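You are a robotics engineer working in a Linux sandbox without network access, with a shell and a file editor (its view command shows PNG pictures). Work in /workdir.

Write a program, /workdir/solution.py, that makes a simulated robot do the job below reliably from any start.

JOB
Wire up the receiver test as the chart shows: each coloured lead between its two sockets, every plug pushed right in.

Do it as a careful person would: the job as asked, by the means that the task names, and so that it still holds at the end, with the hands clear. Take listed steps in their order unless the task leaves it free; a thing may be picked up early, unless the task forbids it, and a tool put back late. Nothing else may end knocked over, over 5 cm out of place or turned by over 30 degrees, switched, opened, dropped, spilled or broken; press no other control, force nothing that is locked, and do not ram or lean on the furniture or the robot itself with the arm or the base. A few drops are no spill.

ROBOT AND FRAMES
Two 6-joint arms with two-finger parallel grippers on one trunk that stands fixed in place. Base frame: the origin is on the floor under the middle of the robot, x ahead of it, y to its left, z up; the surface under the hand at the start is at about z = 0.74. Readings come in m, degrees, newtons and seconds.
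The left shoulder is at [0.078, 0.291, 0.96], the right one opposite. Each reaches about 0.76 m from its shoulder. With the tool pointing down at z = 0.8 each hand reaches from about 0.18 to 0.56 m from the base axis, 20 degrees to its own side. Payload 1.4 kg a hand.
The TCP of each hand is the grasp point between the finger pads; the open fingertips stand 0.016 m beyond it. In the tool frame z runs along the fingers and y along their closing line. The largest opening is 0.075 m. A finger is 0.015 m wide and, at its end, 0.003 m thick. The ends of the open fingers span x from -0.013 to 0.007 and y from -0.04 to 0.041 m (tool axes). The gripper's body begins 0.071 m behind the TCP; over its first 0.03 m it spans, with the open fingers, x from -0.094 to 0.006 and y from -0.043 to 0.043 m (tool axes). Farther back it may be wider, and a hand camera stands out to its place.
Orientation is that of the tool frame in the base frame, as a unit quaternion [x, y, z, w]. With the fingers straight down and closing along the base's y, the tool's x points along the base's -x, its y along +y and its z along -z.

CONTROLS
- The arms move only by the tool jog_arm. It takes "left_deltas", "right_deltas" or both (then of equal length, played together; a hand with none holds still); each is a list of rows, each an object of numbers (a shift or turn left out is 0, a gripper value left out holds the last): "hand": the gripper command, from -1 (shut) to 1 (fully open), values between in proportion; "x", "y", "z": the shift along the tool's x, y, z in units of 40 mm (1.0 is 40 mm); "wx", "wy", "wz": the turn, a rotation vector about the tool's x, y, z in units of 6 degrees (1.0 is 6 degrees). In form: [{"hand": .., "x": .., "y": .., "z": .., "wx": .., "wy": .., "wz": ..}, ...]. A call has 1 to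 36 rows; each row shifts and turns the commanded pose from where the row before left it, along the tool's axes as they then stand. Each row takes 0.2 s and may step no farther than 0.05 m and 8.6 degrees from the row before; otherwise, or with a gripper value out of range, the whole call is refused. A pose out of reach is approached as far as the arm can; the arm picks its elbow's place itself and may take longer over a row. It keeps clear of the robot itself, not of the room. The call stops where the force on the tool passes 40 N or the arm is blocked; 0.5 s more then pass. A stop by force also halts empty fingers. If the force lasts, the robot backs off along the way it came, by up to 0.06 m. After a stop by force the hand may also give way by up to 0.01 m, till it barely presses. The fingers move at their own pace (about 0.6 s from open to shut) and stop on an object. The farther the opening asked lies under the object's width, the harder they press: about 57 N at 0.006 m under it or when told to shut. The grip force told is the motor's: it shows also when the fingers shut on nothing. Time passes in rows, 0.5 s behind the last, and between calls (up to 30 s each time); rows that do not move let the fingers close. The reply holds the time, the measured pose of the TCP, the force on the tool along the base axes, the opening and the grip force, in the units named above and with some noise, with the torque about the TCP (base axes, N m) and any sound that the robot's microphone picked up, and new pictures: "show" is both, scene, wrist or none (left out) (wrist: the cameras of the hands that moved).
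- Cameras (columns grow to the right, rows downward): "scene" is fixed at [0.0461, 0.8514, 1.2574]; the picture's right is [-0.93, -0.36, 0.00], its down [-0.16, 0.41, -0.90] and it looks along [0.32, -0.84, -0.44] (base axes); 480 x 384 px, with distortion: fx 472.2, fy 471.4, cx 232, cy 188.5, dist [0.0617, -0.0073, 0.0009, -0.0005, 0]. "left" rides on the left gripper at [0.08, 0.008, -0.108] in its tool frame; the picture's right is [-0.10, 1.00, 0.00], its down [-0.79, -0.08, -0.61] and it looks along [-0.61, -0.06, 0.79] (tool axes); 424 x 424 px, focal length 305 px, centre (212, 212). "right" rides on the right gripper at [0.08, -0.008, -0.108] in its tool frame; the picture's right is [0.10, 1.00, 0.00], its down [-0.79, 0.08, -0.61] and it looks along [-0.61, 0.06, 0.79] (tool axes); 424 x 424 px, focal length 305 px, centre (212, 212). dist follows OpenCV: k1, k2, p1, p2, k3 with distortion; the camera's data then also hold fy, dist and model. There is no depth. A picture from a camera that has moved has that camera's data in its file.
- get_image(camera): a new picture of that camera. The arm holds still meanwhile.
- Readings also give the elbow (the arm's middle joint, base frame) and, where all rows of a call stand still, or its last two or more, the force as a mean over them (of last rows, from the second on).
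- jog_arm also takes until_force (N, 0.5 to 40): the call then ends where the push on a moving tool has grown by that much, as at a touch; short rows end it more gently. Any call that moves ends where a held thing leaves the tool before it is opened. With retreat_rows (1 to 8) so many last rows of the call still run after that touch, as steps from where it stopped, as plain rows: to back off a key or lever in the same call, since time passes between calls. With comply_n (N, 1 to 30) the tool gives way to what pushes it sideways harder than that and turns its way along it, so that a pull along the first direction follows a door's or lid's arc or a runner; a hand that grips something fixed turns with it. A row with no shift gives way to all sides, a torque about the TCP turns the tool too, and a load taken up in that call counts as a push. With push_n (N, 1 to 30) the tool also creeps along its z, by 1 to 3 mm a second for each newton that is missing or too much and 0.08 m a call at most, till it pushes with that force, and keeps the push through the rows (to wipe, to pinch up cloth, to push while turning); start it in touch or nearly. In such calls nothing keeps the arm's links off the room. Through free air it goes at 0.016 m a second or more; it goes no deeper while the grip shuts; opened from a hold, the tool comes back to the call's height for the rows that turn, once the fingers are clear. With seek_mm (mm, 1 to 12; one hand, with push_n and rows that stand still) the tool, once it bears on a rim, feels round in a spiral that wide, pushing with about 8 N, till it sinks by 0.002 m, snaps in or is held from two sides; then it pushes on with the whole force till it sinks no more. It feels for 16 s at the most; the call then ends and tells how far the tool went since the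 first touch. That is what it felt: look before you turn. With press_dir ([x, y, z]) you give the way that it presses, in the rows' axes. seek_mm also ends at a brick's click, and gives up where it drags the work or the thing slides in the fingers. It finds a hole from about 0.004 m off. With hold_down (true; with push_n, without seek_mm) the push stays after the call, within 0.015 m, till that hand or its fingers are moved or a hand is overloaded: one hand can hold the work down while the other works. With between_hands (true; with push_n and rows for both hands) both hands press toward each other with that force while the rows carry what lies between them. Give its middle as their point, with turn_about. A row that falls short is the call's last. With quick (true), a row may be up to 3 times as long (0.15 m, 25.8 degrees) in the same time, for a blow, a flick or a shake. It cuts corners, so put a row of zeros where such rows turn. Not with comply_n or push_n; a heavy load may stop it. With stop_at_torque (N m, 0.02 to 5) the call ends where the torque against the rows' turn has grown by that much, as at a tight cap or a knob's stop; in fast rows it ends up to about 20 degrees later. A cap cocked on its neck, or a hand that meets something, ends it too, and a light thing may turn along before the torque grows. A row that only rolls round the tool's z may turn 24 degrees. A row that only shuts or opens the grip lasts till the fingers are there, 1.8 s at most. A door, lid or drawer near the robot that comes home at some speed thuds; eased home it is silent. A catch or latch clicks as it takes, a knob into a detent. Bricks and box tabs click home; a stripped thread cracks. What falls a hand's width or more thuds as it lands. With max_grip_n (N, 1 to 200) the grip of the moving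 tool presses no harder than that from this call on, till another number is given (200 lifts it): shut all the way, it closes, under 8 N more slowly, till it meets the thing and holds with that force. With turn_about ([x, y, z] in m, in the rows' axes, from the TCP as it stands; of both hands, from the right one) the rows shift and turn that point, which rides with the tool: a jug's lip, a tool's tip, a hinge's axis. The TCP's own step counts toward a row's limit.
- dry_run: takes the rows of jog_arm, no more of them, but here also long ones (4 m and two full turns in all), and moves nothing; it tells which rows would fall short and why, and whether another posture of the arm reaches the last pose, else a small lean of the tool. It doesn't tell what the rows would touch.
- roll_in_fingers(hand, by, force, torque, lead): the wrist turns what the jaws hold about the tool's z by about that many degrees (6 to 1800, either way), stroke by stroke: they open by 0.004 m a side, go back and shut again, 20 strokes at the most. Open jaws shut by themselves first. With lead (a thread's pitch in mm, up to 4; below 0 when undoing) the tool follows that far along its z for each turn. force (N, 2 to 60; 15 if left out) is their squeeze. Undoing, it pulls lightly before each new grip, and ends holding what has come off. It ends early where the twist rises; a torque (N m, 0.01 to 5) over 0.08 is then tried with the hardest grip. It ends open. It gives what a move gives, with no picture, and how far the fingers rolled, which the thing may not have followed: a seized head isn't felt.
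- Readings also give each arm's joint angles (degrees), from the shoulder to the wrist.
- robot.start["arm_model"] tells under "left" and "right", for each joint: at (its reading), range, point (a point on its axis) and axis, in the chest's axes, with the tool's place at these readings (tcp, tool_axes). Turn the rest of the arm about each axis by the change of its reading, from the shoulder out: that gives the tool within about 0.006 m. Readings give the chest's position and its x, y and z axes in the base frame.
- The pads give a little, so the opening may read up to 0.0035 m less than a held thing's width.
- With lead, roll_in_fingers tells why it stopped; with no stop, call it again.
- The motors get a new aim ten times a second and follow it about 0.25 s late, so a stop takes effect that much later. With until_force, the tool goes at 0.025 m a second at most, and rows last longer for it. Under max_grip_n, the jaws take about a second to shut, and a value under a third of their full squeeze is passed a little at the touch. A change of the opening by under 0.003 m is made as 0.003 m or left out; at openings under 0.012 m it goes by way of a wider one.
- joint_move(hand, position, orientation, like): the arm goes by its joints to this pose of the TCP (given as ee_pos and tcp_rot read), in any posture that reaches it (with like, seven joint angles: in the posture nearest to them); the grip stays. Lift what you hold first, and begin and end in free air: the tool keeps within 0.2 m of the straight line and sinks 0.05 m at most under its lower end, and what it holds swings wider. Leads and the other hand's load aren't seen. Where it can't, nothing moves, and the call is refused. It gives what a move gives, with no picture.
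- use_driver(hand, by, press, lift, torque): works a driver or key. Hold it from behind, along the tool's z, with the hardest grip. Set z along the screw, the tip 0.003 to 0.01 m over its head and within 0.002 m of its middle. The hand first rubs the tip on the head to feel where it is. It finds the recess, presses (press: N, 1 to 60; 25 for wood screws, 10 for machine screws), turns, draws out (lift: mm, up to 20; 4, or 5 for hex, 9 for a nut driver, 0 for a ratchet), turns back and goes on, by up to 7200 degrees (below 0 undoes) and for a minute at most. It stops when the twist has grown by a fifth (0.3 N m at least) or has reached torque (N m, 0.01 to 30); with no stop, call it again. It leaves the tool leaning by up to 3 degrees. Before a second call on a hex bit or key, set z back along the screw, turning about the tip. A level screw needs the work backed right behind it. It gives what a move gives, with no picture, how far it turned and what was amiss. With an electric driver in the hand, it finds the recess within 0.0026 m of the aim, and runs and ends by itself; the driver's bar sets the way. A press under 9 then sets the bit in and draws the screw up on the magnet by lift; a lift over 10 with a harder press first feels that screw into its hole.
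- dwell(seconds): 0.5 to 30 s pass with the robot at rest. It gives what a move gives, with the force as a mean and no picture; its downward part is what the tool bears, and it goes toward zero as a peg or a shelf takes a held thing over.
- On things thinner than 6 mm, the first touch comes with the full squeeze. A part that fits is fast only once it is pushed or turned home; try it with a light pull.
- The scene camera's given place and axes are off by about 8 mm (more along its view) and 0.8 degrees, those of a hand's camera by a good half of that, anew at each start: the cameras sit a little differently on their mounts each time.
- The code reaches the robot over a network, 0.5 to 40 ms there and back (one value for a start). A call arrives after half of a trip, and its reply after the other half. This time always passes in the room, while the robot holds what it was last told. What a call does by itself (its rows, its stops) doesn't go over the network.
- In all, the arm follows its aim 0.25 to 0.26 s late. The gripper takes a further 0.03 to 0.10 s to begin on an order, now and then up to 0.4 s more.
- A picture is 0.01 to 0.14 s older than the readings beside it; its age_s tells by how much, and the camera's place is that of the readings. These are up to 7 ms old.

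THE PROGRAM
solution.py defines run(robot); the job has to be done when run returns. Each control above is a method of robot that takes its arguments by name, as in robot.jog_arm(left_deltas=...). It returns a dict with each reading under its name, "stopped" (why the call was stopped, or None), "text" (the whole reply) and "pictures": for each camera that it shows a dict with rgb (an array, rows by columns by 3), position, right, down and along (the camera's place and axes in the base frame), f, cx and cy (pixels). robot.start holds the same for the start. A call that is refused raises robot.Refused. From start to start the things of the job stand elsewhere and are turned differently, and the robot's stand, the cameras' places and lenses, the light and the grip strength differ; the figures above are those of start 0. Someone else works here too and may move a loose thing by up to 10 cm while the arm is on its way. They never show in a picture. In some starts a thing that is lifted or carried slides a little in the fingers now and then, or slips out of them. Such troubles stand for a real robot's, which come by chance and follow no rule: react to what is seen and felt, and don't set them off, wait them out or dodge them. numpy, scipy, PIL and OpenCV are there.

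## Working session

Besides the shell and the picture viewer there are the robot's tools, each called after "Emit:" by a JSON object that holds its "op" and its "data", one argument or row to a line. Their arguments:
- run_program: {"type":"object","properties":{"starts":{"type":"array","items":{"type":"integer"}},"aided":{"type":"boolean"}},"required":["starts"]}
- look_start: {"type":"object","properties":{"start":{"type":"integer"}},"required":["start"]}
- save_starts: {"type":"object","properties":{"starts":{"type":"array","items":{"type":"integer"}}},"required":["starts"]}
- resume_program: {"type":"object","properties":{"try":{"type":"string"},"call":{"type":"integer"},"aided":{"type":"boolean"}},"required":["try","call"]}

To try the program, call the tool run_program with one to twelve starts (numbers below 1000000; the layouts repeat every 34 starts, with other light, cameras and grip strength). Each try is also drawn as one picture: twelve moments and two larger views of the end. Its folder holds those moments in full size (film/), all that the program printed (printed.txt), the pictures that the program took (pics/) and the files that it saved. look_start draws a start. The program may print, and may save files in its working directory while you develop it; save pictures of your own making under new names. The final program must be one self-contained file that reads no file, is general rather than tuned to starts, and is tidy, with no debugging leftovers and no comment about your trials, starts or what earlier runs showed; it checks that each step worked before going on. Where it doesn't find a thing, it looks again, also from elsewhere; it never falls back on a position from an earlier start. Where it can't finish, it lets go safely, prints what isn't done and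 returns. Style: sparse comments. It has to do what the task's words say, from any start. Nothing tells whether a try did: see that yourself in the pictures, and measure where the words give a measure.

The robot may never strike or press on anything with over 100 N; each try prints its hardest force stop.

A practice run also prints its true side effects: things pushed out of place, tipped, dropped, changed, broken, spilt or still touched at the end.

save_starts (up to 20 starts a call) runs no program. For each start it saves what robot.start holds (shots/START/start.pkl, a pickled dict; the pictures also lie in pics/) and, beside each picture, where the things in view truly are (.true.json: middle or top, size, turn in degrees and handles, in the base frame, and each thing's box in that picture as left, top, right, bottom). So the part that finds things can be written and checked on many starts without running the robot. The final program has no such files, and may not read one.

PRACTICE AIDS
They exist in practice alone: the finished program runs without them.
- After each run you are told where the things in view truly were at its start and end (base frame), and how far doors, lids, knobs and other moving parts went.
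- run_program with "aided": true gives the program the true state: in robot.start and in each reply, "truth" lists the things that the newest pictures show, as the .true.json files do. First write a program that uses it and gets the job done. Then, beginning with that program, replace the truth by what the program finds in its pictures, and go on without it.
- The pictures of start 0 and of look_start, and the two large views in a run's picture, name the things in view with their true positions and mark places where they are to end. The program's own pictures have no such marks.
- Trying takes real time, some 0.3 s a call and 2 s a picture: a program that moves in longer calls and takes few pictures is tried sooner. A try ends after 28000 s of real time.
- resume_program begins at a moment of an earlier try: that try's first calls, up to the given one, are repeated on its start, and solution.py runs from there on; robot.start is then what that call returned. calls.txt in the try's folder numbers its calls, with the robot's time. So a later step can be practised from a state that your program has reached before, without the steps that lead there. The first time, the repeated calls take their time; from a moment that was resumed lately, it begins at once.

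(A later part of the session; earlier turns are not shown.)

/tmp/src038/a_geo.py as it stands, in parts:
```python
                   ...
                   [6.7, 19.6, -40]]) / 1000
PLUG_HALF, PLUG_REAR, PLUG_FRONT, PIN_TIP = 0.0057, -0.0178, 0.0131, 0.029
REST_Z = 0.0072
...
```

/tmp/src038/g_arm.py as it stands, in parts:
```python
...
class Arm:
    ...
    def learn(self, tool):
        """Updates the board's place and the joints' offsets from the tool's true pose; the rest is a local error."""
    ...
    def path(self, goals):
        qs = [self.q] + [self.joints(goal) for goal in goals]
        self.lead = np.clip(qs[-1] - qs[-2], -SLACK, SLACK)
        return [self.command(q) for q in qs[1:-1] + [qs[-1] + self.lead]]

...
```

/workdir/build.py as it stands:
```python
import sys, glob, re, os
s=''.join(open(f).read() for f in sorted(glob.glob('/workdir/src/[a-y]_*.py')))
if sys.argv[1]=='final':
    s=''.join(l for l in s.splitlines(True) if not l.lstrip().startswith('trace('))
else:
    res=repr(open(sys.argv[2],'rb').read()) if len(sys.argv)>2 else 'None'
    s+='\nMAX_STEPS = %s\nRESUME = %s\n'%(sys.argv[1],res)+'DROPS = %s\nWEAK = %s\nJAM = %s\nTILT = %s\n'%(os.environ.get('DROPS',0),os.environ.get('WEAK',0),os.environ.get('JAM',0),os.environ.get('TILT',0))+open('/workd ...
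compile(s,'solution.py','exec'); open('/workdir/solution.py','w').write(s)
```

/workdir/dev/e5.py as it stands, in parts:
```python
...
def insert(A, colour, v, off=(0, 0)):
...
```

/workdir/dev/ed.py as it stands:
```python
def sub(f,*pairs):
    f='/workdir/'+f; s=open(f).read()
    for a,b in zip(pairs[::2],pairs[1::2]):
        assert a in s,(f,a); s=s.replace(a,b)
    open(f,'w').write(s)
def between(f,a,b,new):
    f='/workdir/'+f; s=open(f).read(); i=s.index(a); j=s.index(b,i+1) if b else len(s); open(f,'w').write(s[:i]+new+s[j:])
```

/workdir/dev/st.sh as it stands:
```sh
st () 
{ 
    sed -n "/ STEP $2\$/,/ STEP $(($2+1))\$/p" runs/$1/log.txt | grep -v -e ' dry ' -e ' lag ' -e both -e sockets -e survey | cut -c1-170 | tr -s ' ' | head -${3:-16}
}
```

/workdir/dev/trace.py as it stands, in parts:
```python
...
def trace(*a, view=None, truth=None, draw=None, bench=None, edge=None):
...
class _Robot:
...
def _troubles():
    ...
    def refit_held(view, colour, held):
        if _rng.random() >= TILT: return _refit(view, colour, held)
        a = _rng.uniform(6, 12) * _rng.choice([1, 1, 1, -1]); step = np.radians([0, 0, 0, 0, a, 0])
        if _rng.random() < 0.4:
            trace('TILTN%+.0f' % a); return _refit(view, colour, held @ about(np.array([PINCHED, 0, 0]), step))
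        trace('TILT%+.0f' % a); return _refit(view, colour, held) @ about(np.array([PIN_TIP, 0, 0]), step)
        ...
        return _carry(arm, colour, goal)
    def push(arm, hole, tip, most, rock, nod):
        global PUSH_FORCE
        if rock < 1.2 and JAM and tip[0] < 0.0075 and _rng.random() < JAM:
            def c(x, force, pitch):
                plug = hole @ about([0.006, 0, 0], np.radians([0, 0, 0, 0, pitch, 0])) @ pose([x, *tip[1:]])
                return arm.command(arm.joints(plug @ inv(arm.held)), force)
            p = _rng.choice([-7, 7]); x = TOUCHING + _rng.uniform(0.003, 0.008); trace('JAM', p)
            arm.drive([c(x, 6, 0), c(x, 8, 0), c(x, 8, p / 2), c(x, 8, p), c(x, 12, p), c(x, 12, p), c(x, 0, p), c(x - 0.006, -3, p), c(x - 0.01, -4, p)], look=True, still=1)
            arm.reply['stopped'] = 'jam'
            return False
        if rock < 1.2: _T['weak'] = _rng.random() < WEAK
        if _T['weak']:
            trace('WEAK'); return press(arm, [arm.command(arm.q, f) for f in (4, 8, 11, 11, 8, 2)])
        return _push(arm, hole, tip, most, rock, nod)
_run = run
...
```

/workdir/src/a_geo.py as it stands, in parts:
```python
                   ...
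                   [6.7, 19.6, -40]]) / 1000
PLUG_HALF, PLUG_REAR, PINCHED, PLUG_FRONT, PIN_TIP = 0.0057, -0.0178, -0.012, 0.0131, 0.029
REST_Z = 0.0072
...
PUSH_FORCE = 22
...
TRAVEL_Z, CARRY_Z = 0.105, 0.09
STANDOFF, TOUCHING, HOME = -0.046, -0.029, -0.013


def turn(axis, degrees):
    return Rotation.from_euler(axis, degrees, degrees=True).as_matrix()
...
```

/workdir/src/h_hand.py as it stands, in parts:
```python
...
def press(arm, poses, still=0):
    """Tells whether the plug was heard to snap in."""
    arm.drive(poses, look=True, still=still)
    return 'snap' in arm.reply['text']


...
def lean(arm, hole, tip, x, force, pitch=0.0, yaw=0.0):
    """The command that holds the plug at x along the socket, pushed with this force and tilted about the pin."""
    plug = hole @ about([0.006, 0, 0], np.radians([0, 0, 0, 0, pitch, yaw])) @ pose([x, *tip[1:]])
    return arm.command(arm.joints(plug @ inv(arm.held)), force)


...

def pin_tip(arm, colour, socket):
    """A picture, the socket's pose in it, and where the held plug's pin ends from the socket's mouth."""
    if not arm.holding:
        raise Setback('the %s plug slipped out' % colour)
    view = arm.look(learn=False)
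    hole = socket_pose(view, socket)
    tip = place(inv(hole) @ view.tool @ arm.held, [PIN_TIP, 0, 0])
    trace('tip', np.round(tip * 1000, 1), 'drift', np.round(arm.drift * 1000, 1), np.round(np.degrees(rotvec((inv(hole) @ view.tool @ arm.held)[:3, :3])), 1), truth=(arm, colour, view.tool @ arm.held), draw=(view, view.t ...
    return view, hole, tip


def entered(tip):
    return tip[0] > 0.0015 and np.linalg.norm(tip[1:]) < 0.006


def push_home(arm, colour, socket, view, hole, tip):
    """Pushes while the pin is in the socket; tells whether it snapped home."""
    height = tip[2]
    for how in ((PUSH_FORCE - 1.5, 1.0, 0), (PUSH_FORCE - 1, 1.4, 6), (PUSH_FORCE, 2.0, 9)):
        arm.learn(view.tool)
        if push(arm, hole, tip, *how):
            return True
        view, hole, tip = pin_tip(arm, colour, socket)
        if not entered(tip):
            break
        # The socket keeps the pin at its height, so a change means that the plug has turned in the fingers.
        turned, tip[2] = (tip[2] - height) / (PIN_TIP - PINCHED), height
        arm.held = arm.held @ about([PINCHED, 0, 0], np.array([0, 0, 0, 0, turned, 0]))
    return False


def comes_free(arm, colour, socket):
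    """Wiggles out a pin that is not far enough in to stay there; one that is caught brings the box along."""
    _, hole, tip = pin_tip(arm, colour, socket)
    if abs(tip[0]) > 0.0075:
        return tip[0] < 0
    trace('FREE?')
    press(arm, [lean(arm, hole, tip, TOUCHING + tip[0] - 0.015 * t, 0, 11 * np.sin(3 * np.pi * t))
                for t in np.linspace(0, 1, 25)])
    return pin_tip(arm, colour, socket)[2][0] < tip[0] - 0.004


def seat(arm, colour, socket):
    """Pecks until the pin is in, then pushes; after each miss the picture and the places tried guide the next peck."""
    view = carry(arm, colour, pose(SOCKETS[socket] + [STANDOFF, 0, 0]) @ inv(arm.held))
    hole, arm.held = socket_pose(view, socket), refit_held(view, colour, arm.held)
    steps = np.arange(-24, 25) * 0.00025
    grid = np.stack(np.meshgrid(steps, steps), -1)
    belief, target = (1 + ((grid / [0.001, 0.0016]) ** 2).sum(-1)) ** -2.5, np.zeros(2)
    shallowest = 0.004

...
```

```bash
cd /workdir && dev/sm.sh '039_*' 1 | sed 's/STOPPED stopped in row [0-9]* ([a-z]* hand): the arm was blocked; the commanded pose is[a-z ]\{0,3\}/BLK/g' | cut -c1-260
```

```text
== 039_start311
 nofix#3 base159.8 base164.1 c- c+ c- c+ s12
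5@77 SEAT yellow -62 136 2 4 L p38 g(0,-1) t-2 t0 t0 t4 P snap s11
6@94 SEAT yellow -57 188 41 6 L p38 g(0,0) t-2 t0 t0 t6 P snap s10
7@111 SEAT green -64 -136 0 7 R p38 g(1,-1) TILT+11 t-2 t3 P t5 P t5 P t13 t13 i3.36 s9
8@129 AGAIN 7 R g(0,-2) t10 P snap s9
10@157 SEAT black -43 113 -8 1 L p38 g(-1,-1) TILT-7 t-2 t3 P t4 P t10 P t11 t10 i4.3 s7
11@177 AGAIN 1 L g(-1,0) t12 P snap s7
12@190 SEAT black -55 95 -33 2 L p38 g(1,1) TILT+9 HELD[0.0, -0.2] 4.4 -0.5 0.8/90 t1 t0 t0 t-4 t-1 t3 P t5 P t8 P snap s6
14@228 SEAT blue -46 -110 9 11 R p38 g(0,-1) TILT-9 t2 P BLKt3 P BLK3 P BLKnap s5
15@245 SEAT blue -53 -98 45 8 R p38 g(0,1) TILTN+10 HELD[-0.0, -0.7] 5.7 -0.1 3. /89 t-2 t0 t0 t0 t0 t0 t0 t0 t0 t0 t0 FREE? t-13 SETBACK the blue plug did not go in s? s5
16@274 SEAT blue -51 -96 44 8 R p38 g(-1,0) TILT-7 HELD[-0.0, -0.7] 4.7 -0.1 0.8/91 t3 P BLK3 P t11 P BLK12 t12 i3.54 s4
17@293 AGAIN 8 R g(0,-2) t12 P t13 P snap t18 P t18 i-0.44 s4
18@312 AGAIN 8 R g(1,-1) t16 P t17 P t17 P t16 i-0.49 s4
19@330 SEAT red -66 246 0 0 L p38 g(-2,-1) TILT+10 HELD[-0.0, 1.1] 6.1 -0.9 -0.4/90 t2 P t4 t4 FREE? t-9 SETBACK the red plug did not go in s4
20@352 SEAT red -65 247 9 0 L p38 g(-1,1) TILTN+11 HELD[-0.0, -0.4] 7.7 -0.1 2.8/90 t-1 t0 t0 t0 t0 t0 t0 t0 t0 t0 t0 FREE? t-13 SETBACK the red plug did not go in s4
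21@382 SEAT red -67 249 12 0 R p38 g(0,0) TILTN-10 HELD[-0.0, -3.1] 6.9 -0.8 2.2/91 nofix#217 t13 t-4 t-2 FREE? t-15 SETBACK the red plug did not go in s4
23@426 SEAT red -53 252 12 0 L p38 g(0,0) TILT+6 HELD[0.0, -0.1]7.2 0.2 0.5/90 t-2 t1 t2 P t6 P snap s3
24@446 SEAT red -62 303 22 3 L p38 nofix#242 g(-2,-2) TILTN-11 HELD[-0.0, -0.7] 8.3 -0.1 0.9/92 t-2 t-1 t4 P t4 P t5 P snap t16 t16 i-0.26 s2
25@471 AGAIN 3 L g(0,0) t16 P t17 P t17 P t17 i-0.26 s2
26@487 AGAIN 3 L g(-1,1) t16 P t17 P t17 P t17 i-0.42 s2
27@503 SEAT white -67 -255 -8 10 R p38 g(2,0) TILT+10 t-10 t2 t6 P t9 P t10 P t10 t10 i6.03 s1 s1 s2
28@526 SEAT white -32 -194 -9 10 R p38 SETBACK the white plug is not where it was s2 s2
29@536 SEAT white -31 -194 -7 10 R p38 SETBACK the white plug is not where it was s2 s2
30@546 SEAT white -36 -193 -6 10 R p38 g(-2,0) TILT+10 HELD[-0.0, -1.0]13.1 0.1 -1. /88 t-6 t-4 t-2 t-1 t0 t0 t0 t0 t0 t0 t0 FREE? t-14 SETBACK the white plug did not go in s2 s2 s2
31@577 SHIFT white -33 -193 -7 -62 -193 0 R p38 SETBACK the white plug is not where it was s2 s2
32@589 SEAT white -32 -193 -7 10 R p38 g(0,0) t-2 t0 t0 t1 t1 t0 t1 t0 t0 t1 t1 FREE? t-17 SETBACK the white plug did not go in s2 s2 s2
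33@619 SEAT white -36 -189 -7 10 R p38 g(0,-1) TILT+8 t-3 t-1 t0 t0 t0 t0 t0 t0 t0 t0 t0 FREE? t-10 SETBACK the white plug did not go in s2 s2 s2
34@651 SEAT white -35 -190 -8 10 R p38 g(1,0) t-5 t-2 t-1 t-1 t1 t1 t4 P t8 P snap t18 P t18 t17 i0.32 s1
677 1211.4 END real 2643 s
== 039_start324
 base164.0 base164.5 c+ c+ s12
5@73 SEAT yellow -62 135 0 4 L p38 g(-2,-1) TILT+11 t-2 t3 P t4 P t5 P t11 t11 i4.13 s10 s11
6@92 AGAIN 4 L g(0,0) t8 P snap s10 s11
9@140 SEAT green -42 -138 -6 7 R p38 g(0,-1) TILTN+9 t-1 t0 t0 t0 t0 t0 t0 t0 t0 t0 t0 FREE? t-15 SETBACK the green plug did not go in s10
10@168 SEAT green -43 -137 -17 7 L p38 g(-1,0) TILTN+7 t-2 t0 t0 t0 t0 t0 t4 P t7 P snap s9
11@189 SEAT green -58 -185 -40 5 L p38 g(0,0) TILT+9 t-1 t2 P t4 P t6 P snap s7 s8
12@207 SEAT black -47 113 -8 1 L p38 g(2,1) TILTN+10 t-2 t-1 t0 t0 t0 t0 t0 t0 t0 t0 t0 FREE? t-15 SETBACK the black plug did not go in s8
13@238 SEAT black -49 113 -12 1 L p38 g(-1,-1) HELD[-0.0, 0.3] 4.4 -0.7 1.4/91 t-2 t5 P snap s7
14@253 SEAT black -56 95 -30 2 L p38 g(0,0) TILT+10 HELD[0.0, -0.1] 5.3 -0.8 1. /90 t1 t0 t0 t0 t-3 t-1 t0 t0 t2 t4 P t6 t6 FREE? t-6 SETBACK the black plug did not go in s7
15@281 SEAT black -56 95 -35 2 L p38 g(-1,0) TILT+7 HELD[-0.0, -1.7]4.8 0.2 1.2/90 t3 P t4 P snap t17 P t17 t17 i0.61 s6
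16@300 AGAIN 2 L g(-1,-1) t15 P t15 P t15 P t15 i0.63 s6
17@317 AGAIN 2 L g(-2,-1) t17 P t17 P t17 P t17 i2.12 s5 s6
18@335 AGAIN 2 L g(1,0) t16 P t16 P t16 P t16 i0.66 s6
20@369 SEAT blue -46 -112 10 11 R p38 g(0,0) TILT+11 HELD[0.0, 0.6]6. 0.4 0.4/91 t-2 t3 P t5 P t6 P snap s5
21@386 SEAT blue -50 -93 42 8 R p38 g(0,-1) HELD[0.0, 0.2] 8.2 -0.2 0.5/90 t-1 t0 t0 t5 P snap s4
22@404 SEAT red -69 246 0 0 L p38 g(-1,0) HELD[0.0, 1.3] 9.9 -0.4 0.9/90 t-2 t-1 t1 t4 P snap s3
23@423 SEAT red -65 303 24 3 L p38 nofix#254 nofix#255 g(-1,-1) HELD[-0.0, 1.6]7.8 0.1 0.8/89 t0 t6 P snap s2
24@438 SEAT white -52 -256 -9 10 R p34 g(0,-1) TILTN-9 HELD[0.0, 2.2]None t-1 t-1 t0 t0 t0 t0 t0 t0 t0 t0 t0 FREE? t-18 SETBACK the white plug did not go in s2
25@467 SEAT white -53 -260 -20 10 R p38 g(0,-1) TILT+10 t-2 t1 t3 P t5 P t6 P snap s1
27@501
502 938.0 END real 2043 s
== 039_start331
 nofix#3 base160.6 nofix#4 base160.0 c- c+ c- c+ s12
5@75 SEAT yellow -63 136 3 4 R p38 g(0,2) TILTN+7 t3 P t6 P snap s11
6@90 SEAT yellow -57 187 41 6 R p38 g(1,0) TILT+7 t-2 t0 t4 P t6 P snap s10
8@124 SEAT green -58 -187 -40 5 R p38 g(-1,-1) TILT-8 t2 P t3 P BLK4 P BLK9 nofix#72 t4 FREE? t2 i6.25 s7 s8
9@145 AGAIN 5 R g(0,-2) t10 P t12 P snap s8
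10@163 SEAT black -45 107 -10 1 L p38 SETBACK the black plug is not where it was s7 s8
11@172 SEAT black -41 112 -11 1 L p38 nofix#93 g(0,0) TILT+9 HELD[-0.0, 0.1]-5.6 -6.9 2.1/90 t5 P t-3 t-3 FREE? t-8 SETBACK the black plug did not go in s8
12@197 SEAT black -48 108 -18 1 R p38 SETBACK the black plug is not where it was s7 s8
13@206 SHIFT black -48 108 -17 -62 108 0 R p38 SETBACK the black plug is not where it was s7 s8
14@217 SEAT black -47 111 -17 1 L p38 g(0,0) TILT+7 HELD[0.0, -0.0]-2.9 -6.2 0.9/90 t-6 t5 t-3 t3 P t5 P snap s6 s7
15@238 SEAT black -52 92 -35 2 R p38 BLOCKED [3.4 1.5 8.7] BLOCKED [4.2 4. 7.1] nofix#129 g(0,0) TILT+10 HELD[0.0, -2.2]-6.5 -5.3 1.2/91 t-2 t0 t1 t1 t4 P t5 P t6 P snap s6
18@303 SEAT blue -56 -96 43 8 R p38 g(1,-2) TILTN+11 t0 t0 t0 t0 t0 t0 t0 t0 t0 t0 t0 FREE? t-14 SETBACK the blue plug did not go in s5
20@350 SEAT red -65 246 0 0 L p38 g(-2,-1) TILTN+6 HELD[-0.0, 0.4]5.9 0. 2.1/90 t2 P t4 P snap s3
21@366 SEAT red -62 303 23 3 L p38 nofix#193 nofix#194 g(0,0) HELD[-0.0, 1.7] 5.5 0. -0.4/89 t-2 t10 P snap s2
22@382 SEAT white -63 -255 -6 10 R p38 g(0,-2) TILT+10 t-3 t3 P t4 P t5 P STOPPED stopped in row 20 (right hand): the force on the tool passed its limit at 4 t8 t7 FREE? t1 SETBACK the hand is held up by something STOPPED stopped in row 4 (right hand): the hel
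23@413 SEAT blue -24 -268 12 11 R p38 STOPPED stopped in row 7 (right hand): the force on the tool passed its limit at 40 SETBACK stopped in row 7 (right hand): the force on the tool passed its limit at 40 s2 s2 s2 s2
24@421 SEAT white -79 -220 29 10 R p38 SETBACK the white plug is not where it was s2 s2 s2 s2
25@432 SEAT white -79 -220 28 10 R p38 SETBACK the white plug is not where it was s? s? s? s?
26@443 SEAT blue -23 -265 11 11 R p38 SETBACK the hand is held up by something s? s? s? s?
27@451 SHIFT blue -18 -272 16 -40 -272 0 R p38 STOPPED stopped in row 8 (right hand): the force on the tool passed its limit at 40 SETBACK stopped in row 8 (right hand): the force on the tool passed its limit at 40 s? s? s? nofix#259 s?
28@461 SHIFT blue -24 -266 13 -62 -266 0 R p38 STOPPED stopped in row 7 (right hand): the force on the tool passed its limit at 40 SETBACK stopped in row 7 (right hand): the force on the tool passed its limit at 40 s2 s2 <left hand out of reach, appr> s2 nofix
29@471 SHIFT white -79 -220 29 -62 -220 0 R p38 SETBACK the white plug is not where it was s2 s2 s2 nofix#276 s2
30@484 SEAT white -79 -220 28 10 R p38 SETBACK the white plug is not where it was s? s? s? s?
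31@495 SEAT blue -22 -264 14 11 R p38 STOPPED stopped in row 7 (right hand): the force on the tool passed its limit at 40 SETBACK stopped in row 7 (right hand): the force on the tool passed its limit at 40
499 889.1 END real 1640 s
== 039_start332
 nofix#3 base159.9 nofix#4 base159.7 c- c+ c- c+ s12
5@74 SEAT yellow -62 135 0 4 L p38 g(-2,0) TILTN+11 HELD[-0.0, 4.3]-1.6 0.3 -1. /90 t0 t0 t0 t0 t0 t4 P t5 P t5 P t10 t9 i5.27 s10 s11
6@97 AGAIN 4 L g(0,-1) t7 P snap s10 s11
7@112 SEAT yellow -57 187 40 6 L p38 g(-1,-1) TILTN-8 t-1 t3 P t4 P t5 P snap s9 s10
8@130 SEAT green -62 -136 1 7 R p38 g(-1,-1) TILT-12 t1 t-3 t2 P t4 P t4 P t4 t4 FREE? t-9 SETBACK the green plug did not go in s10
9@156 SEAT green -61 -136 -6 7 R p38 g(0,-2) TILT+12 t-2 t3 P t4 P t5 P snap s8 s9
10@174 SEAT green -59 -182 -39 5 R p38 g(0,-1) HELD[-0.0, 0.9]4.3 0.4 0.1/90 t6 P snap s? s8
11@189 SEAT black -46 114 -8 1 L p38 g(-2,-1) TILT-12 HELD[0.0, 0.2]4.2 0.4 0.7/89 t1 t-3 t2 P BLK t3 P BLKt3 P BLKt4 t4 FREE? t-3 SETBACK the black plug did not go in s7 s8
12@216 SEAT black -45 115 -16 1 L p38 g(0,-1) TILT+9 HELD[0.0, 0.6]5.4 0.5 0.1/90 t1 t-3 t2 P t4 P t6 P snap s7
13@234 SEAT black -55 95 -31 2 L p38 g(-1,-2) TILTN+9 HELD[0.0, 0.8] 6.4 -0.5 1.9/90 t-2 t-1 t0 t0 t0 t0 t0 t0 t0 t0 t0 FREE? t-13 SETBACK the black plug did not go in s7
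14@261 SEAT black -53 95 -35 2 L p38 g(0,-1) TILT+10 HELD[0.0, -1.3]5.5 0.5 1.5/87 t-2 t3 P t6 P snap s6
16@292 SEAT blue -46 -113 8 11 R p38 g(0,-1) TILT+12 HELD[0.0, 0.2]5.5 0.7 1.6/91 t-2 t3 P t4 P t5 P t6 t6 FREE? t-6 SETBACK the blue plug did not go in s6
17@315 SEAT blue -48 -112 17 11 R p38 g(0,0) HELD[0.0, 0.3]7.3 0.6 1. /90 t-1 t5 P snap s? s5
18@332 SEAT blue -55 -101 40 8 R p38 g(-1,0) TILTN+8 HELD[0.0, 4.2] 7.5 0.1 -1.1/90 t-1 t0 t0 t0 t4 P t5 P t10 P snap s4
19@352 SEAT red -67 246 0 0 L p38 g(-1,-1) TILTN+11 HELD[0.0, 0.1] 8.1 -0.3 3.6/90 t-1 t0 t0 t0 t0 t0 t0 t0 t0 t0 t0 FREE? t-12 SETBACK the red plug did not go in s4
20@380 SEAT red -66 245 7 0 L p38 g(-1,-1) TILTN+8 HELD[-0.0, -0.0] 8.2 -0.2 2.9/90 t-1 t0 t0 t0 t0 t0 t0 t0 t0 t0 t0 FREE? t-15 SETBACK the red plug did not go in s4
21@408 SEAT red -65 245 12 0 L p38 g(-1,-1) TILTN+11 HELD[0.0, -0.9] 9.6 -0.1 3.8/90 t-2 t0 t0 t0 t0 t0 t0 t0 t0 t0 t0 FREE? t-12 SETBACK the red plug did not go in s4
23@453 SEAT red -50 246 7 0 L p38 g(-1,-1) TILT+8 HELD[0.0, 0.2]9.6 0.4 0.5/90 t-2 t3 P t5 P t10 P snap s3
24@471 SEAT red -62 305 24 3 L p38 nofix#291 nofix#292 g(0,0) TILT+11 HELD[-0.0, 1.3]9.7 0.4 0.4/89 t3 P t4 P t5 P snap s2
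25@487 SEAT white -66 -257 -8 10 R p38 g(0,-1) TILT+9 t-2 t3 P t4 P t10 P snap s? s1
27@523
524 1012.5 END real 2216 s
```

```bash
cd /workdir && . dev/st.sh; st 039_start331 22 70 | grep -vE 'dry|lag' | cut -c1-330 | sed -n 8,50p; grep -n "" runs/039_start331/calls.txt | sed -n 388,412p | cut -c1-300
```

```text
 386 682.0 look right True [0.3 0. 0. ] [ 0.1 -0. 0.2] #201
 386 682.0 plug [ -62.9 -255.1 6.6] [-0. -0. -6.3] [0.72 0.63 0.05] [-0. -0.2 -0.2]
 387 683.0 move right [ -80. -255. 20.] off [ 2.6 0.6 -0.5] None
 388 683.7 settle [-0.6 -0.2 -2.1]
 389 684.5 settle [-0.7 0.1 -1.9]
 390 685.4 look right True [-0.3 -1.8 -0.6] [ 0. -0.2 -0. ] #202
 390 685.4 gripped 0.0109 11, 14 [-0.4 0. -2.5]
 391 687.7 move right [ -64. -192. 63.] off [ 3.3 -1.7 -1.3] None
 391 687.7 look right True [-0.8 -0.5 1. ] [-0.3 0.1 -0.4] #203
 391 687.7 TILT+10
 391 687.7 held [-0. 0. 0.5] [0.57 0.03 0.01]
 392 690.4 look right True [-2.1 0. -2.2] [ 0. 0.1 -0.1] #204
 392 690.4 tip [-2.8 -3.4 -7.1] drift [ 3.4 -0.9] [-0.3 1.4 -0.3]
 393 693.0 look right True [-2.4 0.1 -2.1] [0.1 0.4 0.1] #205
 393 693.0 tip [ 2.9 -0.1 -0.2] drift [ 0.6 -6.9] [ 0. 1.1 -0.3]
 393 693.0 push 20.5 1.0 0
 394 698.2 look right True [ 0.3 -0.3 1.9] [-0.1 -0.1 -0.2] #206
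 394 698.2 tip [ 4.1 -0.2 -1.4] drift [ 0.6 -6.9] [-0.2 2.2 -0.6]
 394 698.2 push 21 1.4 6
 396 706.8 look right True [-0.7 0.9 -0. ] [ 0. -0.2 -0.1] #207
 396 706.8 tip [ 4.7 -0.3 -1.2] drift [ 0.6 -6.9] [-0. 2. -0.5]
 396 706.8 push 22 2.0 9
 397 711.3 STOPPED stopped in row 20 (right hand): the force on the tool passed its limit at 40 N (the readings are from after the stop); the commanded pose is now the m
 398 711.3 look right True [ 0.9 0.1 -0.6] [-0.1 0. 0.1] #208
 398 711.3 tip [ 7.5 -0.2 3.8] drift [ 0.6 -6.9] [ 0.1 1.9 -0.1]
 399 711.3 look right True [ 0.9 0.1 -0.6] [-0. -0.1 0.1] #209
 399 711.3 tip [ 7.1 -0.2 -0.2] drift [0. 0.] [ 0.1 7.4 -0. ]
 399 711.3 FREE?
 400 717.0 look right True [ 3.1 0.6 -0.7] [-0. 0.1 1. ] #210
 400 717.0 tip [ 1.3 -0.6 0. ] drift [0. 0.] [-0.5 -1.1 0.9]
 401 717.9 move right [ -62. -193. 54.] off [ 5.5 -0.6 -0.9] None
 401 717.9 RESYNC right [-0.1 -1.3 0.2 2.4 -0.2 0.7]
 402 720.0 move right [ -80. -253. 44.] off [-13.8 37.3 17.9] None
 402 720.0 RESYNC right [-1.4 5.3 -1.1 -6.8 8.9 1.6]
 402 720.0 SETBACK the hand is held up by something
 405 723.9 STOPPED stopped in row 4 (right hand): the held thing left the tool; the commanded pose is now the measured one
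 405 723.9 move right [ -91. -219. 105.] off [ 2.5 -27.2 -24.7] stopped in row 4 (right hand): the held thing left the tool; the commanded pose is now the measured one
 408 726.4 move right [ -91. -246. 129.] off [-3.8 0.8 -5. ] None
 408 726.4 RESYNC right [-0.1 -0.7 0.2 -1.1 -0.1 0. ]
 409 728.8 look left True [-0.2 2. -0.6] [0.1 0. 0. ] #211
 409 728.8 look right True [0.2 1.8 1.1] [-1. -0.4 -0.8] #212
 410 731.1 look left True [ 1.2 -2.2 2.5] [-0.3 -0.1 0.1] #213
 410 731.1 look right True [ 2.6 0.2 -2.5] [ 0.5 -0. 0.7] #214
388:388 683.7 s jog_arm
389:389 684.5 s jog_arm
390:390 685.4 s jog_arm
391:391 687.7 s jog_arm
392:392 690.4 s jog_arm
393:393 693.0 s jog_arm
394:394 698.2 s jog_arm
395:395 706.1 s jog_arm
396:396 706.8 s jog_arm
397:397 711.3 s jog_arm
398:398 711.3 s get_image
399:399 711.4 s get_image
400:400 717.0 s jog_arm
401:401 717.9 s jog_arm
402:402 720.0 s jog_arm
403:403 720.8 s jog_arm
404:404 722.0 s jog_arm
405:405 723.9 s jog_arm
406:406 724.6 s jog_arm
407:407 725.3 s jog_arm
408:408 726.4 s jog_arm
409:409 728.8 s jog_arm
410:410 731.1 s jog_arm
411:411 734.0 s jog_arm
412:412 737.6 s jog_arm
```

```bash
cd /workdir && python3 - <<'EOF'
import sys; sys.path.insert(0,'dev')
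from ed import *
between('src/h_hand.py','def push(arm, hole','def pin_tip','''def push(arm, hole, tip, most, rock):
    """Pushes the plug in, rocks it so that it cannot bind, and eases off again within one call."""
    steps = [(min(HOME, TOUCHING + force / 750), force) for force in (10, 14, 18, most)]
    steps += [(HOME, most, rock * np.sin(2 * a), rock * np.sin(a)) for a in CYCLE]
    steps += [(HOME, force) for force in (17, 12, 7, 2)]
    trace('push', most, rock)
    return press(arm, [lean(arm, hole, tip, *step) for step in steps])


''')
between('src/h_hand.py','def push_home','def seat','''def push_home(arm, colour, socket, view, hole, tip):
    """Pushes while the pin is in the socket, nodding one that sticks in the mouth; tells whether it snapped home."""
    for nod, most, rock in ((0, PUSH_FORCE - 1.5, 1.0), (6, PUSH_FORCE, 1.4), (9, PUSH_FORCE, 2.0)):
        arm.learn(view.tool)
        if nod and tip[0] < WELL_IN:
            trace('NOD')
            if press(arm, [lean(arm, hole, tip, TOUCHING + 0.012, 10, nod * np.sin(a)) for a in CYCLE]):
                return True
        if push(arm, hole, tip, most, rock):
            return True
        stopped = arm.reply['stopped']
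        view, hole, tip = pin_tip(arm, colour, socket)
        if not entered(tip) or stopped and tip[0] > WELL_IN:
            break
    return False


def comes_free(arm, colour, socket):
    """Wiggles out a pin that is not far enough in to stay there; tells whether it is clear of the socket."""
    _, hole, tip = pin_tip(arm, colour, socket)
    if abs(tip[0]) < WELL_IN:
        trace('FREE?')
        press(arm, [lean(arm, hole, tip, TOUCHING + tip[0] - 0.015 * t, 0, 10 * np.sin(3 * np.pi * t))
                    for t in np.linspace(0, 1, 25)])
        _, _, tip = pin_tip(arm, colour, socket)
    return tip[0] < -0.0025


''')
sub('src/a_geo.py',"PLUG_HALF, PLUG_REAR, PINCHED, PLUG_FRONT, PIN_TIP = 0.0057, -0.0178, -0.012, 0.0131, 0.029","PLUG_HALF, PLUG_REAR, PLUG_FRONT, PIN_TIP = 0.0057, -0.0178, 0.0131, 0.029",
 "STANDOFF, TOUCHING, HOME = -0.046, -0.029, -0.013\n","STANDOFF, TOUCHING, HOME = -0.046, -0.029, -0.013\nWELL_IN = 0.0068\nCYCLE = np.linspace(0, 2 * np.pi, 13)\n")
sub('dev/trace.py','PINCHED','-0.012','def push(arm, hole, tip, most, rock, nod)','def push(arm, hole, tip, most, rock)','_push(arm, hole, tip, most, rock, nod)','_push(arm, hole, tip, most, rock)','_rng.uniform(6, 12)','_rng.uniform(5, 11)','_rng.random() < 0.4','_rng.random() < 0.0')
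sub('dev/sm.sh',"'FREE?')","'FREE?','NOD')")
EOF
sed -n '/^def seat/,$p' src/h_hand.py; TILT=0.6 python3 build.py 34
```

```text
def seat(arm, colour, socket):
    """Pecks until the pin is in, then pushes; after each miss the picture and the places tried guide the next peck."""
    view = carry(arm, colour, pose(SOCKETS[socket] + [STANDOFF, 0, 0]) @ inv(arm.held))
    hole, arm.held = socket_pose(view, socket), refit_held(view, colour, arm.held)
    steps = np.arange(-24, 25) * 0.00025
    grid = np.stack(np.meshgrid(steps, steps), -1)
    belief, target = (1 + ((grid / [0.001, 0.0016]) ** 2).sum(-1)) ** -2.5, np.zeros(2)
    shallowest = 0.004

    def tool_at(x):
        return hole @ pose([x, *(target - arm.drift)]) @ inv(arm.held)

    for attempt in range(10):
        if peck(arm, tool_at):
            return True
        if arm.reply['stopped']:
            break
        view, hole, tip = pin_tip(arm, colour, socket)
        if entered(tip):
            if push_home(arm, colour, socket, view, hole, tip):
                return True
            break
        # The shallowest touch was on the panel, which tells how far along the line of sight the pin really ends.
        sight, shallowest = place(hole, tip) - view.T[:3, 3], np.clip(tip[0], -0.003, shallowest)
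        slide = -0.7 * shallowest * sight / sight[0]
        arm.held = shifted(arm.held, slide @ view.tool[:3, :3] * [1, 0, 1])
        tip, shallowest = tip + slide, shallowest + slide[0]
        arm.drift = arm.drift + max(1 / (attempt + 1.2), 0.5) * (tip[1:] - target)
        if np.linalg.norm(arm.drift) > 0.014:
            break
        belief = belief * (1 - 0.9 * np.exp(-(np.linalg.norm(grid - tip[1:], axis=-1) / 0.0013) ** 4))
        target = grid.reshape(-1, 2)[cv2.GaussianBlur(belief, (0, 0), 3).argmax()]
    arm.drift = np.zeros(2)
    if not comes_free(arm, colour, socket):
        return False
    arm.move(shifted(arm.tool(), [-0.01, 0, 0]), step=0.01)
    raise Setback('the %s plug did not go in' % colour)
```

Emit:
{"op": "run_program", "data": {
  "starts": [324,311,331,314],
  "aided": true
}}

```text
start 324: the program ran to its end; ended at 965 s after 673 calls; force stops 0; side effects: none; picture: runs/040_start324/film.png
truly, at the start (base frame, m): red test lead middle [0.271, 0.362, 0.753]; red banana plug middle [0.36, 0.386, 0.756], turned -93.0 degrees; red banana plug middle [0.356, 0.328, 0.756], turned -93.0 degrees; black test lead middle [0.258, 0.142, 0.753]; black banana plug middle [0.347, 0.166, 0.756], turned -93.0 degrees; black banana plug middle [0.344, 0.108, 0.756], turned -93.0 degrees; yellow test lead middle [0.264, 0.252, 0.753]; yellow banana plug middle [0.353, 0.276, 0.756], turned -93.0 degrees; yellow banana plug middle [0.35, 0.218, 0.756], turned -93.0 degrees; green test lead middle [0.246, -0.078, 0.753]; green banana plug middle [0.335, -0.053, 0.756], turned -93.0 degrees; green banana plug middle [0.332, -0.111, 0.756], turned -93.0 degrees; blue test lead middle [0.252, 0.032, 0.753]; blue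 banana plug middle [0.341, 0.056, 0.756], turned -93.0 degrees; blue banana plug middle [0.338, -0.002, 0.756], turned -93.0 degrees; white test lead middle [0.24, -0.187, 0.753]
truly, at the end (base frame, m): red test lead middle [0.334, 0.25, 0.798]; red banana plug middle [0.398, 0.184, 0.802], turned -92.0 degrees; red banana plug middle [0.413, 0.31, 0.802], turned -92.0 degrees; black test lead middle [0.32, 0.254, 0.786]; black banana plug middle [0.41, 0.27, 0.802], turned -93.0 degrees; black banana plug middle [0.399, 0.224, 0.802], turned -92.0 degrees; yellow test lead middle [0.325, 0.097, 0.788]; yellow banana plug middle [0.4, 0.055, 0.802], turned -93.0 degrees; yellow banana plug middle [0.397, 0.144, 0.802], turned -91.0 degrees; green test lead middle [0.322, 0.064, 0.791]; green banana plug middle [0.398, 0.015, 0.802], turned -93.0 degrees; green banana plug middle [0.396, 0.104, 0.802], turned -91.0 degrees; blue test lead middle [0.312, -0.083, 0.787]; blue banana plug middle [0.396, -0.025, 0.802], turned -93.0 degrees; blue banana plug middle [0.389, -0.152, 0.802], turned -94.0 degrees; white test lead middle [0.313, -0.079, 0.792]
Planning anew: the yellow plug did not go in.
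Planning anew: the blue plug did not go in.
Planning anew: the blue plug did not go in.
Planning anew: the fingers do not get down beside the blue plug.
Planning anew: the blue plug did not go in.
Planning anew: no arm reaches the white plug.
Planning anew: no arm reaches the white plug.
Planning anew: the white plug did not go in.
Planning anew: no arm reaches the white plug.
Planning anew: no arm reaches the white plug.
Planning anew: no arm reaches the white plug.
12 of 12 plugs are pushed home.

start 311: the program ran to its end; ended at 800 s after 450 calls; force stops 2, the hardest at 42 N; side effects: none; picture: runs/040_start311/film.png
truly, at the start (base frame, m): red test lead middle [0.284, 0.214, 0.753]; red banana plug middle [0.371, 0.243, 0.756], turned -90.0 degrees; red banana plug middle [0.371, 0.185, 0.756], turned -90.0 degrees; black test lead middle [0.284, -0.006, 0.753]; black banana plug middle [0.372, 0.023, 0.756], turned -90.0 degrees; black banana plug middle [0.372, -0.035, 0.756], turned -90.0 degrees; yellow test lead middle [0.284, 0.104, 0.753]; yellow banana plug middle [0.371, 0.133, 0.756], turned -90.0 degrees; yellow banana plug middle [0.372, 0.075, 0.756], turned -90.0 degrees; green test lead middle [0.285, -0.226, 0.753]; green banana plug middle [0.373, -0.197, 0.756], turned -90.0 degrees; green banana plug middle [0.373, -0.255, 0.756], turned -90.0 degrees; blue test lead middle [0.285, -0.116, 0.753]; blue banana plug middle [0.372, -0.087, 0.756], turned -90.0 degrees; blue banana plug middle [0.373, -0.145, 0.756], turned -90.0 degrees; white test lead middle [0.286, -0.336, 0.753]
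truly, at the end (base frame, m): red test lead middle [0.358, 0.106, 0.799]; red banana plug middle [0.431, 0.043, 0.802], turned -90.0 degrees; red banana plug middle [0.431, 0.171, 0.802], turned -89.0 degrees; black test lead middle [0.346, 0.106, 0.785]; black banana plug middle [0.431, 0.131, 0.802], turned -90.0 degrees; black banana plug middle [0.431, 0.083, 0.802], turned -90.0 degrees; yellow test lead middle [0.357, -0.045, 0.789]; yellow banana plug middle [0.432, -0.085, 0.802], turned -90.0 degrees; yellow banana plug middle [0.431, 0.003, 0.802], turned -89.0 degrees; green test lead middle [0.356, -0.078, 0.792]; green banana plug middle [0.431, -0.125, 0.802], turned -90.0 degrees; green banana plug middle [0.431, -0.037, 0.802], turned -89.0 degrees; blue test lead middle [0.35, -0.228, 0.791]; blue banana plug middle [0.432, -0.165, 0.802], turned -90.0 degrees; blue banana plug middle [0.432, -0.292, 0.802], turned -90.0 degrees; white test lead middle [0.351, -0.223, 0.794]
Planning anew: the yellow plug did not go in.
Planning anew: the yellow plug did not go in.
Planning anew: the fingers did not close well on the green plug.
Planning anew: the black plug did not go in.
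12 of 12 plugs are pushed home.

start 331: the program ran to its end; ended at 780 s after 451 calls; force stops 1, the hardest at 40 N; side effects: none; picture: runs/040_start331/film.png
truly, at the start (base frame, m): red test lead middle [0.383, 0.151, 0.753]; red banana plug middle [0.471, 0.18, 0.756], turned -90.0 degrees; red banana plug middle [0.47, 0.122, 0.756], turned -90.0 degrees; black test lead middle [0.382, -0.069, 0.753]; black banana plug middle [0.47, -0.04, 0.756], turned -90.0 degrees; black banana plug middle [0.469, -0.098, 0.756], turned -90.0 degrees; yellow test lead middle [0.383, 0.041, 0.753]; yellow banana plug middle [0.47, 0.07, 0.756], turned -90.0 degrees; yellow banana plug middle [0.47, 0.012, 0.756], turned -90.0 degrees; green test lead middle [0.381, -0.289, 0.753]; green banana plug middle [0.469, -0.26, 0.756], turned -90.0 degrees; green banana plug middle [0.468, -0.318, 0.756], turned -90.0 degrees; blue test lead middle [0.382, -0.179, 0.753]; blue banana plug middle [0.469, -0.15, 0.756], turned -90.0 degrees; blue banana plug middle [0.469, -0.208, 0.756], turned -90.0 degrees; white test lead middle [0.381, -0.399, 0.753]
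truly, at the end (base frame, m): red test lead middle [0.456, 0.043, 0.799]; red banana plug middle [0.527, -0.02, 0.802], turned -91.0 degrees; red banana plug middle [0.529, 0.107, 0.802], turned -90.0 degrees; black test lead middle [0.443, 0.044, 0.786]; black banana plug middle [0.529, 0.067, 0.802], turned -90.0 degrees; black banana plug middle [0.527, 0.019, 0.802], turned -90.0 degrees; yellow test lead middle [0.453, -0.11, 0.789]; yellow banana plug middle [0.527, -0.149, 0.802], turned -91.0 degrees; yellow banana plug middle [0.527, -0.061, 0.802], turned -90.0 degrees; green test lead middle [0.451, -0.141, 0.793]; green banana plug middle [0.527, -0.189, 0.802], turned -91.0 degrees; green banana plug middle [0.527, -0.101, 0.802], turned -90.0 degrees; blue test lead middle [0.445, -0.292, 0.79]; blue banana plug middle [0.527, -0.229, 0.802], turned -90.0 degrees; blue banana plug middle [0.526, -0.356, 0.802], turned -91.0 degrees; white test lead middle [0.446, -0.287, 0.793]
Planning anew: the yellow plug did not go in.
12 of 12 plugs are pushed home.

start 314: the program ran to its end; ended at 658 s after 386 calls; force stops 3, the hardest at 45 N; side effects: none; picture: runs/040_start314/film.png
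truly, at the start (base frame, m): red test lead middle [0.344, 0.35, 0.753]; red banana plug middle [0.431, 0.381, 0.756], turned -89.0 degrees; red banana plug middle [0.432, 0.323, 0.756], turned -89.0 degrees; black test lead middle [0.348, 0.13, 0.753]; black banana plug middle [0.435, 0.161, 0.756], turned -89.0 degrees; black banana plug middle [0.436, 0.103, 0.756], turned -89.0 degrees; yellow test lead middle [0.346, 0.24, 0.753]; yellow banana plug middle [0.433, 0.271, 0.756], turned -89.0 degrees; yellow banana plug middle [0.434, 0.213, 0.756], turned -89.0 degrees; green test lead middle [0.351, -0.089, 0.753]; green banana plug middle [0.438, -0.059, 0.756], turned -89.0 degrees; green banana plug middle [0.439, -0.117, 0.756], turned -89.0 degrees; blue test lead middle [0.349, 0.02, 0.753]; blue banana plug middle [0.436, 0.051, 0.756], turned -89.0 degrees; blue banana plug middle [0.437, -0.007, 0.756], turned -89.0 degrees; white test lead middle [0.353, -0.199, 0.753]
truly, at the end (base frame, m): red test lead middle [0.418, 0.243, 0.799]; red banana plug middle [0.49, 0.182, 0.802], turned -90.0 degrees; red banana plug middle [0.488, 0.31, 0.802], turned -89.0 degrees; black test lead middle [0.4, 0.242, 0.787]; black banana plug middle [0.482, 0.27, 0.802], turned -89.0 degrees; black banana plug middle [0.49, 0.222, 0.802], turned -89.0 degrees; yellow test lead middle [0.418, 0.093, 0.789]; yellow banana plug middle [0.492, 0.054, 0.802], turned -90.0 degrees; yellow banana plug middle [0.491, 0.142, 0.802], turned -89.0 degrees; green test lead middle [0.417, 0.06, 0.792]; green banana plug middle [0.493, 0.014, 0.802], turned -90.0 degrees; green banana plug middle [0.492, 0.102, 0.802], turned -89.0 degrees; blue test lead middle [0.413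, -0.091, 0.79]; blue banana plug middle [0.494, -0.026, 0.802], turned -89.0 degrees; blue banana plug middle [0.496, -0.154, 0.802], turned -89.0 degrees; white test lead middle [0.414, -0.086, 0.794]
Planning anew: the black plug is not where it was.
Planning anew: the black plug is not where it was.
Planning anew: the black plug is not where it was.
Planning anew: the black plug is not where it was.
Planning anew: the black plug is not where it was.
Planning anew: the black plug is not where it was.
Not done: socket 2 from the left has a plug that may not be right in.
11 of 12 plugs are pushed home.
```

```bash
cd /workdir && dev/sm.sh '040_*' 1 | sed 's/STOPPED stopped in row [0-9]* ([a-z]* hand): the arm was blocked; the commanded pose is[a-z ]\{0,3\}/BLK /g; s/STOPPED stopped in row \([0-9]*\) ([a-z]* hand): the force on the tool passed its limit at 4[0-9]*/FORCE\1/g; s/HELD[^/]*\/[0-9]*//' | cut -c1-220
```

```text
== 040_start311
 nofix#3 base160.4 base164.7 c- c+ c+ s12
5@71 SEAT yellow -62 136 2 4 L p38 g(0,-1) TILT+10 t2 P t3 NOD P t4 NOD P t6 t6 FREE? t-5 SETBACK the yellow plug did not go in s12
7@111 SEAT yellow -57 184 41 6 L p38 g(0,0) TILT-10 t3 P t3 NOD P t3 NOD P t6 t6 FREE? t-5 SETBACK the yellow plug did not go in s11
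8@135 SEAT yellow -56 186 55 6 L p38 g(0,-1) TILT+8 t-2 t3 P t4 NOD P t9 P t11 t12 i4.68 s10
9@154 AGAIN 6 R g(-1,-2) t9 P snap s10
10@170 SEAT green -64 -137 0 7 R p38 g(6,2) SETBACK the fingers did not close well on the green plug s10
11@186 SEAT green -63 -139 0 7 R p38 g(0,1) TILT-6 t1 t-2 t3 P t4 NOD P t10 P snap s9
13@221 SEAT black -45 113 -9 1 L p38 g(0,0) TILT+10 t2 P t4 NOD P t4 NOD P t5 t5 FREE? t-6 SETBACK the black plug did not go in s8
14@245 SEAT black -47 113 -17 1 L p38 g(-1,0) TILT+6  t2 P t5 NOD P snap s7
15@261 SEAT black -56 90 -32 2 L p38 g(0,1) TILT+6  t2 t-3 t-2 t0 t4 P t6 NOD P snap s6
17@297 SEAT blue -46 -111 8 11 R p38 g(0,-2) TILT+8 t-1 t2 P t5 NOD P FORCE7 t6 NOD P FORCE7 t6 t6 FREE? t-1 i-0.18 s? s6
18@319 SEAT blue -54 -98 39 8 R p38 g(0,-1)  t-2 t5 P snap s? s5
19@336 SEAT blue -29 -224 -28 11 R p38 g(-1,-1) TILT+6  t-2 t-1 t0 t0 t5 P t7 P t7 P BLK 7 t7 i11.35 s4
20@357 AGAIN 11 R g(0,-2) t6 P t11 P snap s4
21@371 SEAT red -67 246 0 0 L p38 g(-2,-2) TILT+7  t2 P t4 NOD P t5 NOD snap s3
22@392 SEAT red -64 304 22 3 L p38 nofix#215 g(1,0)  t4 P snap s2
23@409 SEAT white -65 -258 -7 10 R p38 g(-1,-2) t-2 t0 t0 t6 P snap s1
24@428 SEAT white -63 -299 -37 9 R p38 nofix#231 nofix#232 g(1,-1) t0 t-4 t0 t4 P snap s0 s0 s0
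25@449
450 799.7 END real 1615 s
== 040_start314
 nofix#3 base161.0 nofix#4 base160.7 c+ c+ s12
6@86 SEAT yellow -57 187 41 6 L p38 g(1,1) TILT+10 t2 P t3 NOD P t5 NOD P snap s? s10
9@138 SEAT black -43 111 -8 1 L p38 g(0,-2) TILT+11 t-3 t3 P t4 NOD P FORCE6  t4 NOD P FORCE6  t4 t4 FREE? t-2 i-0.42 s7
10@160 AGAIN 1 L SETBACK the black plug is not where it was s7
11@165 AGAIN 1 L SETBACK the black plug is not where it was s? s7
12@171 AGAIN 1 L SETBACK the black plug is not where it was s6 s7
13@177 AGAIN 1 L SETBACK the black plug is not where it was s6 s7
14@183 AGAIN 1 L SETBACK the black plug is not where it was s7
15@188 AGAIN 1 L SETBACK the black plug is not where it was s7
16@193 SEAT black -55 95 -26 2 L p38 g(-2,-1) TILT+10 t-2 t3 P t5 NOD P t5 NOD P FORCE7  t5 t5 FREE? t-2 i-0.45 s6 s7
19@248 SEAT blue -46 -113 8 11 R p38 g(1,-2) TILT+6 t-2 t3 P t6 NOD P snap s5
20@267 SEAT blue -56 -95 44 8 R p38 g(-2,0)  t-2 t0 t0 t6 P snap s4
21@284 SEAT red -66 246 1 0 L p38 g(0,-1)  t-1 t1 t6 P snap s3
22@301 SEAT red -62 303 23 3 L p38 nofix#169 g(1,-2) TILT+5  t3 P t7 NOD P snap s2
24@335 SEAT white -62 -299 -37 9 R p38 nofix#184 nofix#185 g(1,0) TILT+10 t-5 t-2 t3 P t4 NOD P t5 NOD P snap s0 s0 s1
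25@357 SEAT black -31 193 1 1 L p38 g(0,0) TILT-7  t3 P BLK  t4 NOD P BLK  t10 t10 i6.08 s0 s0 s0
28@385
386 658.1 END real 1278 s
== 040_start324
 base163.9 base164.4 c+ c+ s12
6@88 SEAT yellow -57 187 41 6 L p38 g(-1,-1) TILT+10 t-2 t3 P t4 NOD P t5 NOD P t7 t7 FREE? t-5 SETBACK the yellow plug did not go in s10 s11
7@114 SEAT yellow -57 186 61 6 L p38 g(0,-1) TILT+11 t-2 t3 P t5 NOD P t11 t11 i1.5 s9 s10
8@134 AGAIN 6 L g(2,-1) t9 P snap s9 s10
11@182 SEAT green -57 -187 -41 5 R p38 g(1,0) TILT+5 t-2 t0 t0 t4 P t6 NOD P snap s7 s8
12@202 SEAT black -44 113 -8 1 L p38 g(0,0) TILT-11 t1 t-3 t3 P BLK  t3 NOD P BLK  t4 NOD P BLK  snap s6 s7
13@223 SEAT black -55 96 -33 2 L p38 g(1,-1) TILT-6 t0 t-4 t2 P BLK  t5 NOD P BLK  t21 nofix#137 t12 i-0.59 s6
14@243 AGAIN 2 L g(2,-1) t10 P t11 P snap s5 s6
16@275 SEAT blue -44 -113 9 11 R p38 g(0,0) TILT+10 t2 P t4 NOD P t5 t5 FREE? t-8 SETBACK the blue plug did not go in s6
17@297 SEAT blue -41 -109 28 11 R p38 g(2,0) TILT+10  t1 t-3 t2 P t4 NOD P t4 NOD P t5 t5 FREE? t-8 SETBACK the blue plug did not go in s6
18@324 SEAT blue -42 -108 37 11 L p38 BLOCKED [ 2.2 -2.3 8.6] BLOCKED [ 3. -4.6 7.5] BLOCKED [ 3. -4.9 8. ] SETBACK the fingers do not get down beside the blue plug s6
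20@364 SEAT blue -40 -120 7 11 R p38 g(0,1) TILT+9  t1 t-3 t2 P t4 NOD P t5 NOD P t5 t5 FREE? t-6 SETBACK the blue plug did not go in s5 s6
21@392 SEAT blue -38 -117 14 11 R p38 g(-2,0)  t9 P snap s5
22@406 SEAT blue -49 -97 41 8 R p38 g(-1,-2) TILT+5  t-2 t2 P t6 NOD P snap s4
23@426 SEAT red -64 245 -1 0 L p38 g(0,-1) TILT+6 t-1 t4 P t5 NOD P snap s3
24@445 SEAT red -65 304 26 3 L p38 nofix#242 nofix#243 g(1,1) TILT-8  t2 P BLK t2 NOD P BLK  t4 NOD P BLK snap s2
25@466 SETBACK no arm reaches the white plug s2
26@494 SETBACK no arm reaches the white plug s2
27@521 SEAT white -42 -256 -12 10 L p38 g(-1,-1) TILT+9 t1 t0 t0 t0 t0 t0 t0 t0 t0 t0 t0 FREE? t-11 SETBACK the white plug did not go in s2 s2
28@553 SETBACK no arm reaches the white plug nofix#275 s2 s2 s2
29@581 SETBACK no arm reaches the white plug s2
30@609 SETBACK no arm reaches the white plug s2
31@636 SEAT white -40 -259 -24 10 L p38 BLOCKED [10.1 -8. 10.1] nofix#288 g(1,1) t-3 t5 P snap nofix#292 s1
33@672
673 965.0 END real 1942 s
== 040_start331
 nofix#3 base160.6 nofix#4 base159.5 c- c+ c- c+ s12
5@72 SEAT yellow -63 136 2 4 R p38 g(-1,1) TILT+7  t3 P t3 NOD P t4 NOD P t6 t6 FREE? t-9 SETBACK the yellow plug did not go in s12
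6@96 SEAT yellow -58 135 9 4 R p38 g(-1,0) TILT+7 t3 P t5 NOD P snap s11
8@128 SEAT green -64 -137 1 7 R p38 g(0,1) TILT-5 t-2 t4 P BLK 5 NOD P BLK 12 t12 i4.24 s9
9@146 AGAIN 7 R g(-2,-2) t10 P snap s9
10@160 SEAT green -58 -187 -41 5 R p38 g(0,-1) TILT+6 t-1 t3 P t7 P t7 P t8 t8 i7.33 s7 s8
11@179 AGAIN 5 R g(0,0) t7 P snap s8
12@192 SEAT black -45 108 -10 1 L p38 g(2,0) TILT+6  t-4 t2 P t4 NOD P snap s7
13@213 SEAT black -57 90 -33 2 R p38 g(0,-1) TILT+8 t2 t-3 t-1 t0 t2 P t5 NOD P t11 P t12 t12 i8.53 s6
14@235 AGAIN 2 L g(0,-1) t10 P snap s6
16@264 SEAT blue -43 -112 8 11 R p38 g(-1,0) TILT-9 t-2 t2 t4 P BLK t4 NOD P BLK t5 NOD P BLK t13 t13 i3.86 s5
17@285 AGAIN 11 R g(1,-1) t10 P snap s? s5
18@299 SEAT blue -54 -98 44 8 R p38 g(1,0) TILT+10  t-2 t3 P t4 NOD P FORCE6 t5 NOD P t14 t14 i1.86 s4
19@319 AGAIN 8 R g(0,-2) t14 P snap s4
20@333 SEAT red -67 246 0 0 L p38 g(3,1)  t-3 t-1 t0 t0 t0 t0 t0 t0 t4 P t7 P t8 P t8 t8 i8.34 s3
21@362 AGAIN 0 L g(-1,0) t6 P snap s3
22@375 SEAT red -63 304 23 3 L p38 nofix#209 nofix#210 g(0,-1) TILT-8  t-1 t4 P t4 NOD P t5 NOD P snap s2
24@414 SEAT white -63 -299 -37 9 R p38 nofix#228 nofix#229 g(0,-1) TILT+5 t-3 t4 P t7 P BLK 7 t7 i9.58 s0 s0 s0
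25@435 AGAIN 9 R g(1,1) t6 P snap s0 s0 <left hand out of reach, appr> s0
26@450
451 780.4 END real 1594 s
```

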